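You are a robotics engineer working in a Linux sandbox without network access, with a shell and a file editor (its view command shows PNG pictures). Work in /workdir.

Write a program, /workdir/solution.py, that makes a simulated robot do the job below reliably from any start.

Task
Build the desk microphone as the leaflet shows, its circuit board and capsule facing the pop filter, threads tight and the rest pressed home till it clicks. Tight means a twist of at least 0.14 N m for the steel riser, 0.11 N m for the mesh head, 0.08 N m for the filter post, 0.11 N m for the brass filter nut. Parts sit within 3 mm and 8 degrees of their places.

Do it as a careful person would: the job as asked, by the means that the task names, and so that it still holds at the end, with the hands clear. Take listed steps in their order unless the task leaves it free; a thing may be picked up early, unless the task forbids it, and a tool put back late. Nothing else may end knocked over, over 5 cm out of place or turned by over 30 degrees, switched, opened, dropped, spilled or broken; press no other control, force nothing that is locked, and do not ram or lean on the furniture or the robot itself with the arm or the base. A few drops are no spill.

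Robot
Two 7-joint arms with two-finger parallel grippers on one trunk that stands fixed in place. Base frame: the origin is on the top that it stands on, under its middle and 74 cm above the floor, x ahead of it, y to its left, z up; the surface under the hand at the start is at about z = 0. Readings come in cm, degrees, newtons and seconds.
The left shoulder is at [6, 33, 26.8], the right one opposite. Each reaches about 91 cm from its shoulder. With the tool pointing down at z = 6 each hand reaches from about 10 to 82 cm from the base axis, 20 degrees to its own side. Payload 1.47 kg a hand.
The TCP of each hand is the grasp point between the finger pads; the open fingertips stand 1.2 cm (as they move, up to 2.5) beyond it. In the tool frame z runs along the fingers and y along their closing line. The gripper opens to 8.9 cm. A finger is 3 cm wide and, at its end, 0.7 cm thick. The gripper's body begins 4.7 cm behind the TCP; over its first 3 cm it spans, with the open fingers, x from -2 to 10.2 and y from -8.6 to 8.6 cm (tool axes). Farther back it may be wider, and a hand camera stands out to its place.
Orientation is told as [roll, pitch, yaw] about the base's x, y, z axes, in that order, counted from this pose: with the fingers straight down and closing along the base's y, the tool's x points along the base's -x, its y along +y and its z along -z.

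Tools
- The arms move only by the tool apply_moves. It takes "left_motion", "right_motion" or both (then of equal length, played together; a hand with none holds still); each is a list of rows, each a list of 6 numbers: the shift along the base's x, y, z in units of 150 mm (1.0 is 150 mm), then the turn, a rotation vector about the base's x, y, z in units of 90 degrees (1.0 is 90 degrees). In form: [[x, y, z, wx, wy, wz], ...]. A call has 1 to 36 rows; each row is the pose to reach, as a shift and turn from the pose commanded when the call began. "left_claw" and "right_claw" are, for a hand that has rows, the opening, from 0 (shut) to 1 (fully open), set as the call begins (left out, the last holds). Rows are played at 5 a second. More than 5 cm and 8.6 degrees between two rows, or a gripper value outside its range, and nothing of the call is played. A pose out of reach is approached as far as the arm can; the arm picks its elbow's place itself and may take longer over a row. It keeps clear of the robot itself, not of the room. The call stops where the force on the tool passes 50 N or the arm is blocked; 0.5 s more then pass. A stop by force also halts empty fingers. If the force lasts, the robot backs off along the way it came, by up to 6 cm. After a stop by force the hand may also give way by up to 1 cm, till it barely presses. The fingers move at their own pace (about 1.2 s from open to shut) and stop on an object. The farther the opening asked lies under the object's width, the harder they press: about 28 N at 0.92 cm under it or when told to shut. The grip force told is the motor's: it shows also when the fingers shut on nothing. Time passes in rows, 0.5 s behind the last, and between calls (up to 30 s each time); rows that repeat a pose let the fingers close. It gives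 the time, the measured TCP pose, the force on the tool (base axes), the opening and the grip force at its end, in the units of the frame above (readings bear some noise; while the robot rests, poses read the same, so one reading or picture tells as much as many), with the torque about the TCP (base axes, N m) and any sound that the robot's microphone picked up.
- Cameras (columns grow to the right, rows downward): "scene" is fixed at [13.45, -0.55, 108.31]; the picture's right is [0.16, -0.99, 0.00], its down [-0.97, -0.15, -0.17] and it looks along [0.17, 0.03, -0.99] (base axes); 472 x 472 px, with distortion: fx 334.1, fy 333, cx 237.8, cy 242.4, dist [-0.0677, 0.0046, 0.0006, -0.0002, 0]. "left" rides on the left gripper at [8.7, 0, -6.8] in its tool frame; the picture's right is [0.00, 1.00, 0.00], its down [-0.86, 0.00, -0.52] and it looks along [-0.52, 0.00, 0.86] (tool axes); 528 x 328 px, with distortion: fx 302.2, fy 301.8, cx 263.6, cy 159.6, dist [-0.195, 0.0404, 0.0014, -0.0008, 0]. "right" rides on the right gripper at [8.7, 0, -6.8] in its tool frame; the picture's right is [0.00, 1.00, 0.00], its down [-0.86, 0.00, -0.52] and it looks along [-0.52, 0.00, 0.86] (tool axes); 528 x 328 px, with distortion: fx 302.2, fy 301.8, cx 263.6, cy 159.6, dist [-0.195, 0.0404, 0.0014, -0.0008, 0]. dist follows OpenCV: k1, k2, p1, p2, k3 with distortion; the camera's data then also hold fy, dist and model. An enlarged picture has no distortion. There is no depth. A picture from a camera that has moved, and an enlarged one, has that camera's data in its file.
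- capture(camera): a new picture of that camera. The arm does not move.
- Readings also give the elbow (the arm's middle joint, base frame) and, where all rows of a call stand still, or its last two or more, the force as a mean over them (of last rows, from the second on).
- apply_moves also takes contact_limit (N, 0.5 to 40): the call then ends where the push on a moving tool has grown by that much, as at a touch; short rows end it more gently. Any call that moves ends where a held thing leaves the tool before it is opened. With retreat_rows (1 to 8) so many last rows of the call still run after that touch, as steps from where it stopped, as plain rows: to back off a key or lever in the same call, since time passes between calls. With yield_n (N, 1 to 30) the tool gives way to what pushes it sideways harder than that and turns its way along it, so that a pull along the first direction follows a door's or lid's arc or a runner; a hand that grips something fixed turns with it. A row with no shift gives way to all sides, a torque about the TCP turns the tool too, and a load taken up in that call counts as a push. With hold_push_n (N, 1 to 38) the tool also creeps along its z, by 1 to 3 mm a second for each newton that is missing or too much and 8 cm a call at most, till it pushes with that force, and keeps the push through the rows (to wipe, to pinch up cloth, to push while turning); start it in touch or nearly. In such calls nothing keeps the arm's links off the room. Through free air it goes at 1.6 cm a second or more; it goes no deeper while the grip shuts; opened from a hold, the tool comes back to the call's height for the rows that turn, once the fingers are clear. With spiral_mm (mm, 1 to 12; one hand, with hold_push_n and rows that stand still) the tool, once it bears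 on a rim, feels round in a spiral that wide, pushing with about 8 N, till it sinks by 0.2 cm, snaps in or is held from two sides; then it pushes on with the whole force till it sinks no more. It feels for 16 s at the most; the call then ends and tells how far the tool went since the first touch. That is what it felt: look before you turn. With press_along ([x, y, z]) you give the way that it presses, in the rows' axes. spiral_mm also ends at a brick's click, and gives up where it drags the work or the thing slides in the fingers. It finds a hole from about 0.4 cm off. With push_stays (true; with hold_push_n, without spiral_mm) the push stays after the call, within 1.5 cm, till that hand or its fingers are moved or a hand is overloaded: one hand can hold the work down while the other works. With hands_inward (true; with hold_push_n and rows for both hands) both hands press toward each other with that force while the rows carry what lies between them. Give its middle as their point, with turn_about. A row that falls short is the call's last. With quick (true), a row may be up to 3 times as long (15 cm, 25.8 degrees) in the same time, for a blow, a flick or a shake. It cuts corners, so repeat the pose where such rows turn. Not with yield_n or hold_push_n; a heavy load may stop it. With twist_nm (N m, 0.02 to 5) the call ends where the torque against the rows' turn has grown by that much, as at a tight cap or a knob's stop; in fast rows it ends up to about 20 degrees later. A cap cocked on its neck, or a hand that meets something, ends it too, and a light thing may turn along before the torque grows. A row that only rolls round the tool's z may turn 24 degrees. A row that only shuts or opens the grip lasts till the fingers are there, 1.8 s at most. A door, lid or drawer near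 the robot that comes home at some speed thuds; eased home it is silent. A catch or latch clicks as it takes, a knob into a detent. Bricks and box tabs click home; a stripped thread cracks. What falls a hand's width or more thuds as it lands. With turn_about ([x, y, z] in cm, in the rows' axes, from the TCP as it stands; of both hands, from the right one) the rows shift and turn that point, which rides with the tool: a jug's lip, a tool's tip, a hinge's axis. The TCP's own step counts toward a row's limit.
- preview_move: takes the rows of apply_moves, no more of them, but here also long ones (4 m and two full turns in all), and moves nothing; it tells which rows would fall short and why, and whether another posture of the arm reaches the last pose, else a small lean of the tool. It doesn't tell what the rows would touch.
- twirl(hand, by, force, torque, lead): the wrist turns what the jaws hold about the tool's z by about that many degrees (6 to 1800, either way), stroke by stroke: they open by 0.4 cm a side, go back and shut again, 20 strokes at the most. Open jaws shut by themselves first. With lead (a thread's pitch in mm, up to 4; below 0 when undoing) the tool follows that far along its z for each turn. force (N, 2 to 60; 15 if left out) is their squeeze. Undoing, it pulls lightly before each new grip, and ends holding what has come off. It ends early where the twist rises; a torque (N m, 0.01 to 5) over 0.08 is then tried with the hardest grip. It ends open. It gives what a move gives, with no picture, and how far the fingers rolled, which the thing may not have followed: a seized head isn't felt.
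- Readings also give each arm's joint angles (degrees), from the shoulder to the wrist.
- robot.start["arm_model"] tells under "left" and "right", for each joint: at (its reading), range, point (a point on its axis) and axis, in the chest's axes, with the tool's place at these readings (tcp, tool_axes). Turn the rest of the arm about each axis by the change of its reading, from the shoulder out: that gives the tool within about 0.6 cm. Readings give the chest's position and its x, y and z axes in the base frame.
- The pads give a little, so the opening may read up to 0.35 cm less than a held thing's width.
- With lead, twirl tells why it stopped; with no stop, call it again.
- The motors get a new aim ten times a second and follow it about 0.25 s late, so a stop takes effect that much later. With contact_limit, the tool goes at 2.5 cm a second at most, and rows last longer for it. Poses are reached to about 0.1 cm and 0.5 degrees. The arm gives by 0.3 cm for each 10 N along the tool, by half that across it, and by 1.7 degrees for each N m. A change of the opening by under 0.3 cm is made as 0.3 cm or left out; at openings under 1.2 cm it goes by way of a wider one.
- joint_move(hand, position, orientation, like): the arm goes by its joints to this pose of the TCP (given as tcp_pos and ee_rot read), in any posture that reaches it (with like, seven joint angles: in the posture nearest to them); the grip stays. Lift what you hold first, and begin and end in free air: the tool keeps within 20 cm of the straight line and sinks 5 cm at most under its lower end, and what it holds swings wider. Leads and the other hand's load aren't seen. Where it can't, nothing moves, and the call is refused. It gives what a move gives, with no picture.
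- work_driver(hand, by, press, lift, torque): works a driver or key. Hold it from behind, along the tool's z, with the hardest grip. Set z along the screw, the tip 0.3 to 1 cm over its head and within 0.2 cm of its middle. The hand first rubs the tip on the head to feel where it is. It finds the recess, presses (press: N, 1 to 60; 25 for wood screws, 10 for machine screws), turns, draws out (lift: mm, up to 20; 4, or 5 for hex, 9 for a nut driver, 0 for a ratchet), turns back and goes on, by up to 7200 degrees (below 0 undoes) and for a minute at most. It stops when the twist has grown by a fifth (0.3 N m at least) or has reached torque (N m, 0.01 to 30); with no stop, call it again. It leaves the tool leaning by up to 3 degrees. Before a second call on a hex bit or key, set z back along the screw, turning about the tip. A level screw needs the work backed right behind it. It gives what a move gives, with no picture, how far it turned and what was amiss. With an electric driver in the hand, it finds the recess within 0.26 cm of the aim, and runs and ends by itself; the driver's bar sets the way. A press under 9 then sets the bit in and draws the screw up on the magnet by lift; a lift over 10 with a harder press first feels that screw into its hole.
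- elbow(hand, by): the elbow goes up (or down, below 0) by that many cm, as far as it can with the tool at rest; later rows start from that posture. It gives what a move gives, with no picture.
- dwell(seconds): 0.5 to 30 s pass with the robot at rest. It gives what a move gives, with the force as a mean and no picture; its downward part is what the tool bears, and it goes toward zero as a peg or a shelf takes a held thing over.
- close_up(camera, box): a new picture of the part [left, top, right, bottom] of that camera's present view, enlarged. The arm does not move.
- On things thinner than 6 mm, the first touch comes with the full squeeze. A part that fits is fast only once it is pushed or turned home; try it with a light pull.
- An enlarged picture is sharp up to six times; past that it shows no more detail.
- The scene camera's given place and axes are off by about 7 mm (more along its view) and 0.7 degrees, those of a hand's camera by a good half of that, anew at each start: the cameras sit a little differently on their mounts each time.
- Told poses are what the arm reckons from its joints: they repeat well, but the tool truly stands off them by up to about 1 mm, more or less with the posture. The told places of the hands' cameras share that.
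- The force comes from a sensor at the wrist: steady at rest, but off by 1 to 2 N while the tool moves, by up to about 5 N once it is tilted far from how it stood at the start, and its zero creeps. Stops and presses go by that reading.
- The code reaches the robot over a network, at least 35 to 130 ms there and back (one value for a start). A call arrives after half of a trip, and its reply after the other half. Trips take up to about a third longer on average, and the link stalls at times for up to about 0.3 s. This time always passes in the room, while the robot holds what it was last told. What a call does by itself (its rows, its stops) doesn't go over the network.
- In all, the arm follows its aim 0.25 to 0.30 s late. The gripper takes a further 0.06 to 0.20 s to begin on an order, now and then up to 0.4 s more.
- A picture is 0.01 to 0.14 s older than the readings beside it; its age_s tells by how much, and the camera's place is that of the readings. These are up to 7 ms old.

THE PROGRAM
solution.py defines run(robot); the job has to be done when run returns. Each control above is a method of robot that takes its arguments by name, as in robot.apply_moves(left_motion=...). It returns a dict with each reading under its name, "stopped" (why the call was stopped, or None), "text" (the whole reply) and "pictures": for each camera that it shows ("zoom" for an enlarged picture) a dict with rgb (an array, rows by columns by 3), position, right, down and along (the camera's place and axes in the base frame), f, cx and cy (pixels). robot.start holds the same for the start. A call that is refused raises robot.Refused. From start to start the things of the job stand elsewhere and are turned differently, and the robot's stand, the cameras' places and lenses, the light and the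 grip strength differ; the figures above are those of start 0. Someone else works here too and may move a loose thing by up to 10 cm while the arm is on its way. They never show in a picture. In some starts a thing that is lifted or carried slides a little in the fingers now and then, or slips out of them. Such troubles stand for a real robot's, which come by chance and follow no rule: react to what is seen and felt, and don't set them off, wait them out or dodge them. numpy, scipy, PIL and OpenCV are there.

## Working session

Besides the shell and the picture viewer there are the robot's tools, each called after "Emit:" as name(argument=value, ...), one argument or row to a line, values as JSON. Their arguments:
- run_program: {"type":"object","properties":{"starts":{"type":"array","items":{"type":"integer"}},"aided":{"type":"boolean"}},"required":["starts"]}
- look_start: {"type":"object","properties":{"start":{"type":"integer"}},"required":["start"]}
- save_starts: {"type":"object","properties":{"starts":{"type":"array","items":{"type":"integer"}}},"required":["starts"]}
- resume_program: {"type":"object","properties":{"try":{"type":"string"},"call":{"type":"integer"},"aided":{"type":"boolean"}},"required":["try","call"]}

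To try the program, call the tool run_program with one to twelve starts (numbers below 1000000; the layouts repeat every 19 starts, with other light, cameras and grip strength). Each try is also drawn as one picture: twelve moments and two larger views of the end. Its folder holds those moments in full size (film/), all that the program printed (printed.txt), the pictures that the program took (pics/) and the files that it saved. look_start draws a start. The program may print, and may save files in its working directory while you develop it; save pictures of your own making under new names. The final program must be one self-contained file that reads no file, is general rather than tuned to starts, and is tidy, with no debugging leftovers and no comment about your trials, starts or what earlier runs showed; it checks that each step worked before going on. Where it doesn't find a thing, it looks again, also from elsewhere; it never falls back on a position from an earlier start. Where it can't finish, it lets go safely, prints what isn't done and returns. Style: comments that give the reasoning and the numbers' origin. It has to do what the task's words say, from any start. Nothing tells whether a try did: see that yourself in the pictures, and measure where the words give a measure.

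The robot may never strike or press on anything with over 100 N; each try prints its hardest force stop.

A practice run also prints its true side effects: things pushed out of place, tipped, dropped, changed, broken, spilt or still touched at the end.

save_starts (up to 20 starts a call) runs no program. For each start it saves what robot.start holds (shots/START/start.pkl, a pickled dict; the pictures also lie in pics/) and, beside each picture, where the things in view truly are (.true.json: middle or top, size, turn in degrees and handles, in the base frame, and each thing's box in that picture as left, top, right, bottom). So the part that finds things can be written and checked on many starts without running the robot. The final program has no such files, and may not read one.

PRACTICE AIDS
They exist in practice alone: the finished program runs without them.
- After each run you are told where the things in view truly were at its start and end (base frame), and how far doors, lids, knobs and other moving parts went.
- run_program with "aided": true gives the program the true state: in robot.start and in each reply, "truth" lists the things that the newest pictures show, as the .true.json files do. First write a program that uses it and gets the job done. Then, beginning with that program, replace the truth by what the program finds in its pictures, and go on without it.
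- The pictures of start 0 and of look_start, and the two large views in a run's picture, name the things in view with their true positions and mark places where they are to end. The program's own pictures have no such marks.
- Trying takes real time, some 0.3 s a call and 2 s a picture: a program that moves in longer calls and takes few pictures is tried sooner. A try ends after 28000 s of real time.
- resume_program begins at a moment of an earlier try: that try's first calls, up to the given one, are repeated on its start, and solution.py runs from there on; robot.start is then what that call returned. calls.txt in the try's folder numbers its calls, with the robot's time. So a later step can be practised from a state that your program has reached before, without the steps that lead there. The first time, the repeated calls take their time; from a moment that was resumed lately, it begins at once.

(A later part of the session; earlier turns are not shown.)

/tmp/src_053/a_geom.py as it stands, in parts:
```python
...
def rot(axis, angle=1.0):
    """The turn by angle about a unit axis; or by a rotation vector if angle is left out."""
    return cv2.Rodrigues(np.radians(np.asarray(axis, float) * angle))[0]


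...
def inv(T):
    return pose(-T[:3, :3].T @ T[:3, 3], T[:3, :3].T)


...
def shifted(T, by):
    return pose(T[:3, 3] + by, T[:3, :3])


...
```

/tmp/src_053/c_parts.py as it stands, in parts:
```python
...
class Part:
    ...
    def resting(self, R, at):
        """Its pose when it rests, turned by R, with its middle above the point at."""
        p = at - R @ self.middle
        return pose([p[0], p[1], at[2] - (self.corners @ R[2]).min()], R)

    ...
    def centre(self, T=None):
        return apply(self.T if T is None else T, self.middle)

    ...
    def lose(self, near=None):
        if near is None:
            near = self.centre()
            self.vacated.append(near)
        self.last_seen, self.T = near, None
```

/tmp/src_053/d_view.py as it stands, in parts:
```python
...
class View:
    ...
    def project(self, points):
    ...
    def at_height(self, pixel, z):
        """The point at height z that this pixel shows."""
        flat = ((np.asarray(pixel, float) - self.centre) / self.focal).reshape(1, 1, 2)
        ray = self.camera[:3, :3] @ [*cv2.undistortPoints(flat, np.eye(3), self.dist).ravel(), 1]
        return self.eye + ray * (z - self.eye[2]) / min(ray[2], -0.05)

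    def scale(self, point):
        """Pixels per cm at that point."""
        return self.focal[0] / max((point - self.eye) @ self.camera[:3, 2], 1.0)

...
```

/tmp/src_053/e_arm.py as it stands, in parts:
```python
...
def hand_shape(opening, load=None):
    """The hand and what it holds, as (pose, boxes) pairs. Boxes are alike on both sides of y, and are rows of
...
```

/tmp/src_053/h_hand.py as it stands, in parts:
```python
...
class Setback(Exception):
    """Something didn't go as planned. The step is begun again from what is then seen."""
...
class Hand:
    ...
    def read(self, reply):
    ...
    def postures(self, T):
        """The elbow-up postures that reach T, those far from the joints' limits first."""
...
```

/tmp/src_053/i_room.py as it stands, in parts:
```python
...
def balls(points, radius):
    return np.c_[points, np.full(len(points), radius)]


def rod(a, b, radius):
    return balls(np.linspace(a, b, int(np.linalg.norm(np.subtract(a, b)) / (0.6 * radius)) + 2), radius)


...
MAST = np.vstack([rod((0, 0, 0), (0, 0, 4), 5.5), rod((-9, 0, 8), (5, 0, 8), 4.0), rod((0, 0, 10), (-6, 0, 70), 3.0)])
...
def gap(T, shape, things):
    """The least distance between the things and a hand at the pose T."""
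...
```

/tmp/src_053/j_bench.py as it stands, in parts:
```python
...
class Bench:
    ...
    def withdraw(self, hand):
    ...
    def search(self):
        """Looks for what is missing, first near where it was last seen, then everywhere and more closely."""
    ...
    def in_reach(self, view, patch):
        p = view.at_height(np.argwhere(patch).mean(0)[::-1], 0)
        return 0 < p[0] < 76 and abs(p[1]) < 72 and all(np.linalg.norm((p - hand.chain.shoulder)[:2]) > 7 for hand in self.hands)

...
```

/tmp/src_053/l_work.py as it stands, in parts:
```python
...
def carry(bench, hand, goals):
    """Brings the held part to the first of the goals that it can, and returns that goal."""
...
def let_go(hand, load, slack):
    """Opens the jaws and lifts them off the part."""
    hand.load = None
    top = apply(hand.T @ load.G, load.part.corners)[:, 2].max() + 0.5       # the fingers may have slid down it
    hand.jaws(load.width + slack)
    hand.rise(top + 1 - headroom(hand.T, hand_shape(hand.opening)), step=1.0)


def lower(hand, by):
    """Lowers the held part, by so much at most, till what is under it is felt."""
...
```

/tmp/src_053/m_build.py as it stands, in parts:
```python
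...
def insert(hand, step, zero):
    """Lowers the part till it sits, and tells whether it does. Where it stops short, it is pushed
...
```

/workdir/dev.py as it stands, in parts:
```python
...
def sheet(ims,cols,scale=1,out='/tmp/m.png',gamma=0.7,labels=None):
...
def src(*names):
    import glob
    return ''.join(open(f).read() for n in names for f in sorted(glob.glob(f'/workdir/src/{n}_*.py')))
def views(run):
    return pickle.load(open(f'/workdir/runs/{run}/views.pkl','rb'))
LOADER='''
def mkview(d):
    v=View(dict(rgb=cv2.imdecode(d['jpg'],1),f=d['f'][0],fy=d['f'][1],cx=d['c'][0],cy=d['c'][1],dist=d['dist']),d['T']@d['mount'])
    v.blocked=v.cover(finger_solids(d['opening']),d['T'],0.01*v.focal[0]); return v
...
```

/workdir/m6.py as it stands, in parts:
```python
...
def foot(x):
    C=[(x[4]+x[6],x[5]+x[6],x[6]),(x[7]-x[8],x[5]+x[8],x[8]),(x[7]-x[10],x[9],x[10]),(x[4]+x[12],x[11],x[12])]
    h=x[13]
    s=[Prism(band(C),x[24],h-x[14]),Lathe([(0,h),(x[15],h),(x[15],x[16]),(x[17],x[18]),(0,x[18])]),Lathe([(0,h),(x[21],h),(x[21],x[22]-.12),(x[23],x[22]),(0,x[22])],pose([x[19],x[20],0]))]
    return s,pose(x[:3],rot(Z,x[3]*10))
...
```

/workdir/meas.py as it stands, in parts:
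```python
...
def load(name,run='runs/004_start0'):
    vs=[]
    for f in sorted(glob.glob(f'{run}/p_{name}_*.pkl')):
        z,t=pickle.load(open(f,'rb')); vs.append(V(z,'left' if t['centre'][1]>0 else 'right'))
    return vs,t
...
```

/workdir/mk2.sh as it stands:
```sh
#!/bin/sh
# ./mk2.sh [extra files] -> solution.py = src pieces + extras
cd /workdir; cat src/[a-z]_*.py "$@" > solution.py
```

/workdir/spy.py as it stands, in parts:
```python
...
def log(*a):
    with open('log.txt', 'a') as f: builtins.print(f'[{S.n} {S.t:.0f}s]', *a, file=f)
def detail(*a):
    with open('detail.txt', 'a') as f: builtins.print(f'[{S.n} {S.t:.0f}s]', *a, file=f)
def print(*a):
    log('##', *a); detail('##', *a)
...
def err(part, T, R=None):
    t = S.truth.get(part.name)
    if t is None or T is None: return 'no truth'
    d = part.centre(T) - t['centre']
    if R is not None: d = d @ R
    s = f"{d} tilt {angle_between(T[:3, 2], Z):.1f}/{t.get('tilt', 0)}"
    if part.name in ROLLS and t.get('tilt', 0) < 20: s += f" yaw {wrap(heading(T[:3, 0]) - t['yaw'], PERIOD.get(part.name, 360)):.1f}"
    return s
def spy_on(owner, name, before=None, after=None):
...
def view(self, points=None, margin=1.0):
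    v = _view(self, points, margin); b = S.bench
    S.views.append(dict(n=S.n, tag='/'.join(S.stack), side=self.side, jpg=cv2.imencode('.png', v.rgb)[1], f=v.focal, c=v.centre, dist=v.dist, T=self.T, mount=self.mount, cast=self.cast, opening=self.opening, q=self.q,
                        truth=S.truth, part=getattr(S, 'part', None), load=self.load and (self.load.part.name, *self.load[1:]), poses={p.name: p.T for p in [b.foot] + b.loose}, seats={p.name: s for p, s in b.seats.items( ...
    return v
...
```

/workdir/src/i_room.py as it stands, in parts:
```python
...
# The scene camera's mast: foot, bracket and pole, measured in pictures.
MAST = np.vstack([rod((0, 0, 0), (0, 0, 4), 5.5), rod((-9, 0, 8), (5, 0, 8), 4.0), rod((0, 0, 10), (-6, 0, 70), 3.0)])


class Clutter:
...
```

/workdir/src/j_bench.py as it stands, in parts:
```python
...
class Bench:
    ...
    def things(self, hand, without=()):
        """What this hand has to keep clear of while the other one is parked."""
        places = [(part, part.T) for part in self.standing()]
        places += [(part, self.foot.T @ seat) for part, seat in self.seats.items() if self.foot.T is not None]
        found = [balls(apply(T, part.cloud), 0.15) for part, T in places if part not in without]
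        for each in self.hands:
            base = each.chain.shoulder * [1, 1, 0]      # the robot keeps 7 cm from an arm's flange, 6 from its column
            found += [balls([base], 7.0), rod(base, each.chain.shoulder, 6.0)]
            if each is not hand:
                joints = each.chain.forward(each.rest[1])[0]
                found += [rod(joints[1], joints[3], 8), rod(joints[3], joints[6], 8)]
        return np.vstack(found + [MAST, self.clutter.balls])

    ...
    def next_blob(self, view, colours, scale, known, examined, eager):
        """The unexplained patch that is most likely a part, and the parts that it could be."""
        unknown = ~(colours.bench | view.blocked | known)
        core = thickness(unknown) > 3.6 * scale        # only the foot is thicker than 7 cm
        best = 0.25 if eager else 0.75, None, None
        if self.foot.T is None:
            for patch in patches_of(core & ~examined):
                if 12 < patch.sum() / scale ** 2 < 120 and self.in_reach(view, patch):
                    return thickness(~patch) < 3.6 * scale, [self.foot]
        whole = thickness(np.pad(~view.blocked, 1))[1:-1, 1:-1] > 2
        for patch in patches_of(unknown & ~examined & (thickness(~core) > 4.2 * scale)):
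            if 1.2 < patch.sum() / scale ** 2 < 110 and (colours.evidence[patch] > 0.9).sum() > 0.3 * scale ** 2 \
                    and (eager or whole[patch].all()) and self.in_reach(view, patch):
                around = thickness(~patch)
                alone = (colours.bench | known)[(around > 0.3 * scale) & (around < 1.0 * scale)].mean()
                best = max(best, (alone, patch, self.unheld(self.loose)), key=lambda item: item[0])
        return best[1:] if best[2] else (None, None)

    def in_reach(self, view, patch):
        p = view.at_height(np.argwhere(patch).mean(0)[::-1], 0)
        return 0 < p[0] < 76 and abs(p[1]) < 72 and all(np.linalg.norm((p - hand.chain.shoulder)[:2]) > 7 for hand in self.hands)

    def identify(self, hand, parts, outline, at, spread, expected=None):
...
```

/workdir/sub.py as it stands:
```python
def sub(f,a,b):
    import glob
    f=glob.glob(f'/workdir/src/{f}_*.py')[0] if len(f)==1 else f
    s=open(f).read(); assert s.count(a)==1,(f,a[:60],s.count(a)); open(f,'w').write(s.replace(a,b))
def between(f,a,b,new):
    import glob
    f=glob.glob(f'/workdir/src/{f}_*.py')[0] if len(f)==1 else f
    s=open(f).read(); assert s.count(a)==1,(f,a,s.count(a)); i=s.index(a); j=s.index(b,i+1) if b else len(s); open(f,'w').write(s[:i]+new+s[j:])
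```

```bash
cd /workdir; for d in runs/04[4789]_start*; do l=$(grep -E "Not done" $d/log.txt | head -1 | cut -d: -f2 | cut -c1-50); if [ -n "$l" ]; then echo "${d:5} $l | $(grep -E 'DROP' $d/log.txt | tail -1 | cut -d' ' -f3-) | $(grep LANDED $d/log.txt | tail -1 | cut -d' ' -f5- | cut -c1-130)"; fi; done; python3 - <<'EOF'
import glob,re,numpy as np
# real slips: how far the part rolled and from which height
for f in sorted(glob.glob('/workdir/runs/05[024]_*/detail.txt')):
    L=open(f).read().split('\n')
    for i,l in enumerate(L):
        if 'slipped out' in l:
            p=L[i-1]; m=re.search(r"\} \[(.*?)\] .*\| \[(.*?)\] (\S+) (\S+)",p); r=re.search(r"(\w+) a \w (\d+) .*stopped in row (\d+)",L[i-2])
            if m:
                t=np.array(m[1].split(),float); c=np.array(m[2].split(','),float)
                print(f[14:27].split('/')[0][4:],l.split('the ')[1].split()[0],r and r.groups(),'h%.0f'%t[2],'d%.0f'%np.linalg.norm((t-c)[:2]),end='; ')
EOF
```

```text
044_start23  the post could not be built in. |  | 
044_start29  the sleeve can't be found. |  | 
047_start38  there is no way to take the mount. | DROP mount row 20 of 25 foot frame [ 0.  0. 14.] | [38.4, 5.5, 7.0] tilt 0 foot frame [0. 0. 7.] belief [-0.45  0.09 -4.36] tilt 180.0/0
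047_start39  there is no way to take the head. | DROP head row 18 of 47 foot frame [-19.9   4.6  23. ] | [34.5, 2.3, 3.2] tilt 18 foot frame [-20.3   5.3   3.2] belief [-0.17  0.46 -0.45] tilt 180.0/18
047_start40  the riser could not be built in. | DROP ring row 14 of 25 foot frame [ 12.2 -35.8   4.8] | [38.4, -46.5, 0.3] tilt 0 foot frame [ 11.9 -36.2   0.3] belief [ 0.55  0.35 -0.  ] tilt 0.0/0
047_start41  the frame can't be found. | DROP frame row 35 of 40 foot frame [-0.   0.  18.9] | [34.7, 1.6, 10.7] tilt 0 foot frame [-0.  -0.  10.7] belief [19.71  6.28 -8.75] tilt 90.0/0 yaw 84.4
047_start42  the head can't be found. | DROP head row 23 of 28 foot frame [-0.   0.  26.9] | [-21.6, 11.5, -71.2] tilt 0 foot frame [ 35.6  30.  -71.2] belief False
047_start43  there is no way to take the head. | DROP head row 27 of 30 foot frame [-0.  -0.  26.9] | [33.7, 0.8, 18.2] tilt 0 foot frame [-0.1  0.  18.2] belief [ -5.08  -3.01 -14.05] tilt 0.1/0
047_start44  there is no way to take the board. | DROP board row 46 of 54 foot frame [-1.6 -2.1 20.9] | [21.4, 14.1, 3.6] tilt 0 foot frame [-3.1 -4.2  3.6] belief [-0.09  0.03 -0.2 ] tilt 0.0/0 yaw -0.5
047_start45  the mount can't be found. | DROP mount row 15 of 21 foot frame [-0.  0. 14.] | [33.0, 26.0, 1.3] tilt 180 foot frame [ 1.6 11.6  1.3] belief [ 0.04  0.06 -0.05] tilt 180.0/180
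047_start46  there is no way to take the sleeve. | DROP post row 8 of 20 foot frame [-8.1  8.2 11.4] | [46.3, 16.0, 7.2] tilt 0 foot frame [-5.6  9.6  7.2] belief [ 0.09 -0.08  0.  ] tilt 0.0/0
047_start47  there is no way to take the riser. | DROP filter row 10 of 33 foot frame [ 14.7 -17.4  12.2] | [31.3, -32.0, 3.9] tilt 0 foot frame [ 19.5 -14.6   3.9] belief [-0.05 -0.09 -0.04] tilt 0.0/0 yaw 0.0
047_start48  there is no way to take the mount. | DROP frame row 11 of 33 foot frame [-18.6   8.    7.4] | [41.0, 19.7, 3.3] tilt 0 foot frame [-18.5   8.5   3.3] belief [ 0.1 -0.   0. ] tilt 0.0/0 yaw -0.4
047_start49  there is no way to take the mount. | DROP mount row 38 of 43 foot frame [-0.  0. 14.] | [19.2, 9.4, 7.0] tilt 0 foot frame [-0.   0.1  7. ] belief [-0.33 -0.77 -4.35] tilt 180.0/0
048_start44  there is no way to take the frame. | DROP frame over seat | [20.7, 9.4, 11.0] tilt 27 foot frame [-0.9  0.  11. ] belief [28.71 33.54 -9.05] tilt 90.0/27
048_start46  the board can't be found. | DROP board over seat | [35.7, 12.9, 15.2] tilt 19 foot frame [ 0.  -0.4 15.2] belief [ -4.44   3.96 -13.2 ] tilt 0.0/19 yaw -3.3
048_start49  the board can't be found. | DROP board over seat | [18.9, 9.6, 11.8] tilt 0 foot frame [ 0.3  0.  11.8] belief False
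049_start50  there is no way to take the frame. | DROP frame row 21 of 45 foot frame [-23.5  12.   10.4] | [56.2, 18.5, 2.6] tilt 76 foot frame [-22.1  22.2   2.6] belief [-0.44 -0.08 -0.65] tilt 90.0/76
049_start51  there is no way to take the nut. | DROP nut row 22 of 31 foot frame [ 7.7  5.6 26.9] | [45.4, 8.8, 2.3] tilt 0 foot frame [5.5 4.3 2.3] belief [-0.02 -0.01  0.  ] tilt 0.0/0
049_start52  there is no way to take the post. | DROP post row 28 of 58 foot frame [-2.6  3.3 33.4] | [46.8, -3.4, 8.8] tilt 0 foot frame [-3.2  3.6  8.8] belief [0.04 0.   0.  ] tilt 0.1/0
049_start53  the capsule can't be found. | DROP capsule row 21 of 41 foot frame [13.4 25.3 13.7] | [50.3, -37.9, 1.3] tilt 79 foot frame [ 7.8 41.2  1.3] belief [ 0.08 -0.07 -0.56] tilt 98.9/79
049_start55  the sleeve can't be found. | DROP sleeve row 12 of 21 foot frame [-10.6  -0.2  23.4] | [-17.1, 21.8, -71.9] tilt 90 foot frame [-38.9  15.8 -71.9] belief False
049_start56  the filter can't be found. | DROP filter row 13 of 40 foot frame [-10.5 -44.6  22.3] | [4.6, -40.9, 3.9] tilt 0 foot frame [-10.5 -39.9   3.9] belief False
049_start57  the nut can't be found. | DROP nut row 14 of 30 foot frame [ -7.3 -12.3   5.4] | [38.7, -15.4, 0.7] tilt 180 foot frame [ -2.2 -20.7   0.7] belief [-0.    0.05 -0.  ] tilt 0.0/180
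049_start58  the capsule could not be built in. | DROP capsule row 29 of 54 foot frame [-31.6  13.9   8.5] | [33.7, -1.3, 1.5] tilt 102 foot frame [-24.    5.5   1.5] belief [-0.52 -0.76  0.41] tilt 0.0/102
049_start59  the ring can't be found. | DROP capsule row 12 of 27 foot frame [11.4 13.3 20.6] | [30.7, -12.9, 0.7] tilt 99 foot frame [13.2 -1.7  0.7] belief [-0.13  0.32  0.04] tilt 98.9/99
049_start60  the filter can't be made out under its nut. | DROP post row 14 of 24 foot frame [ 7.1 -6.3 15.8] | [43.4, -6.0, 7.2] tilt 0 foot frame [ 7.1 -9.2  7.2] belief [-0.06  0.03  0.  ] tilt 0.0/0
049_start66  there is no way to take the nut. | DROP nut row 19 of 24 foot frame [ 7.8  5.6 21.4] | [26.1, -18.5, 0.7] tilt 180 foot frame [11.6 -2.5  0.7] belief [0.04 0.27 0.  ] tilt 0.0/180
start77 frame ('carry', '36', '7') h18 d3; start77 head ('carry', '34', '10') h24 d31; start80 capsule ('carry', '15', '12') h7 d13; start80 filter ('carry', '36', '22') h10 d5; start86 board ('carry', '36', '24') h7 d4; start86 post ('carry', '16', '11') h20 d6; start87 frame ('carry', '30', '7') h11 d16; start87 frame ('carry', '25', '7') h9 d0; start87 sleeve ('carry', '28', '16') h9 d1; start104 frame ('carry', '29', '7') h11 d1; start104 sleeve ('carry', '36', '7') h13 d1; start104 deck ('carry', '26', '6') h7 d5; start104 deck ('carry', '31', '6') h7 d6; start106 sleeve ('carry', '28', '6') h9 d0; start90 capsule ('carry', '28', '16') h11 d11; start91 riser ('carry', '8', '6') h8 d2; start91 mount ('carry', '36', '19') h8 d1; start91 board ('carry', '36', '14') h7 d3; start93 riser ('carry', '22', '8') h11 d9; start93 capsule ('carry', '36', '8') h16 d18; start93 capsule ('carry', '35', '6') h11 d4; start93 capsule ('carry', '26', '21') h8 d4; start93 capsule ('carry', '30', '7') h11 d9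; start98 ring ('carry', '33', '33') h5 d0; start99 riser ('carry', '30', '11') h12 d5; start99 riser ('carry', '31', '8') h12 d7; start99 riser ('carry', '36', '21') h22 d10; start99 riser ('carry', '34', '7') h11 d17; start99 head ('carry', '31', '30') h11 d10; start215 riser ('carry', '29', '24') h11 d7; start215 deck ('carry', '36', '34') h25 d26; start217 frame ('carry', '36', '6') h13 d6; start217 frame ('carry', '34', '5') h13 d0; start218 frame ('carry', '27', '7') h10 d4; start218 deck ('carry', '36', '9') h11 d2; start220 riser ('carry', '36', '8') h20 d8; start220 riser ('carry', '14', '6') h7 d2; start220 board ('carry', '29', '7') h7 d2; start220 sleeve ('carry', '26', '5') h9 d0; start220 capsule ('carry', '36', '8') h11 d9; start220 head ('carry', '27', '6') h17 d0; 
```

```bash
cd /workdir; cat > /tmp/t.py <<'EOF'
from dev import *
exec(src(*'abcdefghijkl')); exec(LOADER)
V={d['n']:d for d in views('054_start215') if d['n']>348 and 'identify' not in d['tag']}
ims,labels=[],[]
for n,c in ((371,(-2,-33,3)),(381,(-2,-33,3)),(443,(-2,-33,3)),(381,(-2,33,3)),(387,(-2,33,3)),(354,(-2,33,3))):
    v=mkview(V[n]); p=v.project(np.array([c],float))[0]; K=5
    im=cv2.resize(cv2.getRectSubPix(v.rgb,(80,80),tuple(p.tolist())),None,fx=K,fy=K,interpolation=cv2.INTER_CUBIC)
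    for b,r in (((-2.0,c[1],3.5),3.5),((6,c[1],0),7)):
        q=(v.project(np.array([b],float))[0]-p+40)*K
        cv2.circle(im,tuple(q.round().astype(int).tolist()),int(r*K*v.scale(np.array(b,float))),(255,0,255),1)
    ims.append(im); labels.append(f'{n} eye {v.eye.round()}')
sheet(ims,3,labels=labels,gamma=1.3)
EOF
OMP_NUM_THREADS=1 timeout 300 python3 -c "import sys; sys.path.insert(0,'.'); exec(open('/tmp/t.py').read())"
```

```text
(no output)
```

View /tmp/m.png

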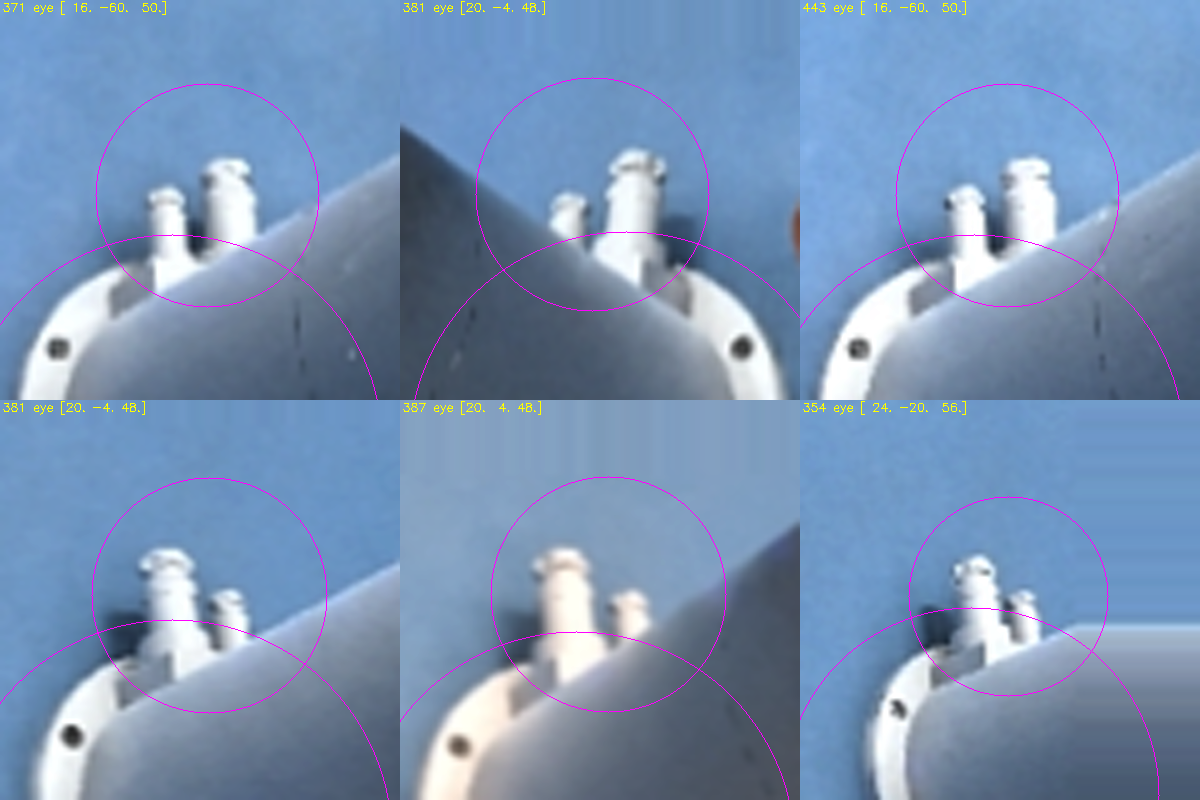

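```bash
cd /workdir; cat > /tmp/t.py <<'EOF'
from sub import sub
sub('i', """MAST = np.vstack([rod((0, 0, 0), (0, 0, 4), 5.5), rod((-9, 0, 8), (5, 0, 8), 4.0), rod((0, 0, 10), (-6, 0, 70), 3.0)])
""", """MAST = np.vstack([rod((0, 0, 0), (0, 0, 4), 5.5), rod((-9, 0, 8), (5, 0, 8), 4.0), rod((0, 0, 10), (-6, 0, 70), 3.0)])
PLUGS = np.array([-7.5, 0, 3.5])        # they stand out behind an arm's column, seen from the middle of its flange
""")
sub('j', """            found += [balls([base], 7.0), rod(base, each.chain.shoulder, 6.0)]
""", """            found += [balls([base], 7.0), rod(base, each.chain.shoulder, 6.0), balls([base + PLUGS], 3.0)]
""")
sub('j', """and self.in_reach(view, patch):
                    return thickness""", """and self.in_reach(view, patch, False):
                    return thickness""")
sub('j', """whole[patch].all()) and self.in_reach(view, patch):""", """whole[patch].all()) and self.in_reach(view, patch, eager):""")
sub('j', """    def in_reach(self, view, patch):
        p = view.at_height(np.argwhere(patch).mean(0)[::-1], 0)
        return 0 < p[0] < 76 and abs(p[1]) < 72 and all(np.linalg.norm((p - hand.chain.shoulder)[:2]) > 7 for hand in self.hands)
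""", """    def in_reach(self, view, patch, also_behind):
        \"\"\"Whether a patch lies where a hand can get to, and isn't a piece of the robot. Only a part that has
        rolled away can be behind the columns.\"\"\"
        p = view.at_height(np.argwhere(patch).mean(0)[::-1], 0)[:2]
        robot = [MAST[0, :2]] + [(hand.chain.shoulder + offset)[:2] for hand in self.hands for offset in (0, PLUGS)]
        return -15 * also_behind < p[0] < 76 and abs(p[1]) < 72 and cdist([p], robot).min() > 7
""")
EOF
python3 -c "import sys; sys.path.insert(0,'.'); exec(open('/tmp/t.py').read())"; grep -n "in_reach" src/*.py | cut -c1-150
cat > odd.py <<'EOF'
# ---------------- fault injection: leave parts in odd places (development only) ----------------
class D: rng = None; done = set(); last = None
def odd_goals(bench, hand, load):
    part, things = load.part, bench.things(hand, [load.part])
    for _ in range(60):
        spot = np.array([D.rng.uniform(-10, 5), hand.outward * D.rng.choice([D.rng.uniform(9, 25), D.rng.uniform(42, 58)]), 0])
        for yaw in D.rng.permutation(np.arange(0, 360, 30))[:6]:
            rest = part.resting(rot(Z, yaw) @ load.R, spot); T = rest @ inv(load.G)
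            if gap(T, hand_shape(load.width + 1.6, load), things) > 0.8 and hand.postures(T):
                yield [shifted(rest, 2.5 * Z) @ inv(load.G), T]
                break
_build_in = build_in
def build_in(bench, hand):
    if D.rng is None:
        D.rng = np.random.default_rng(int(abs(bench.foot.T[0, 3]) * 1e6) % 100000)
    part = hand.load.part
    if part.name not in D.done:
        D.done.add(part.name)
        if D.rng.random() < 0.25:
            try: goal = carry(bench, hand, odd_goals)[-1]
            except NoWay: log('ODD no way', part.name)
            else:
                lower(hand, hand.height - goal[2, 3] + 0.8)
                part.T = goal @ hand.load.G
                log('DROP ODD', part.name, part.centre().round(1))
                let_go(hand, hand.load, 1.6)
                bench.withdraw(hand)
                part.lose(part.centre() + [15, 0, 0]); D.last = part.name
                raise Setback(f'the {part.name} was left in an odd place')
    return _build_in(bench, hand)
def _landed(r, pre, b):
    name, D.last = D.last, None
    p = next((p for p in b.loose if p.name == name), None)
    if p: log('LANDED', name, p.T is not None and err(p, p.T))
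spy_on(Bench, 'search', None, _landed)
EOF
./mk2.sh spy.py; python3 -c "import solution"
```

```text
src/j_bench.py:193:                if 12 < patch.sum() / scale ** 2 < 120 and self.in_reach(view, patch, False):
src/j_bench.py:198:                    and (eager or whole[patch].all()) and self.in_reach(view, patch, eager):
src/j_bench.py:204:    def in_reach(self, view, patch, also_behind):
```

```bash
cd /workdir; sed -i 's/if part.name not in D.done:/if part.name not in D.done and np.linalg.norm(bench.foot.centre()[:2] - [18.4, 7.6]) > 1:/' odd.py; ./mk2.sh spy.py odd.py; python3 -c "import solution"
```

```text
(no output)
```

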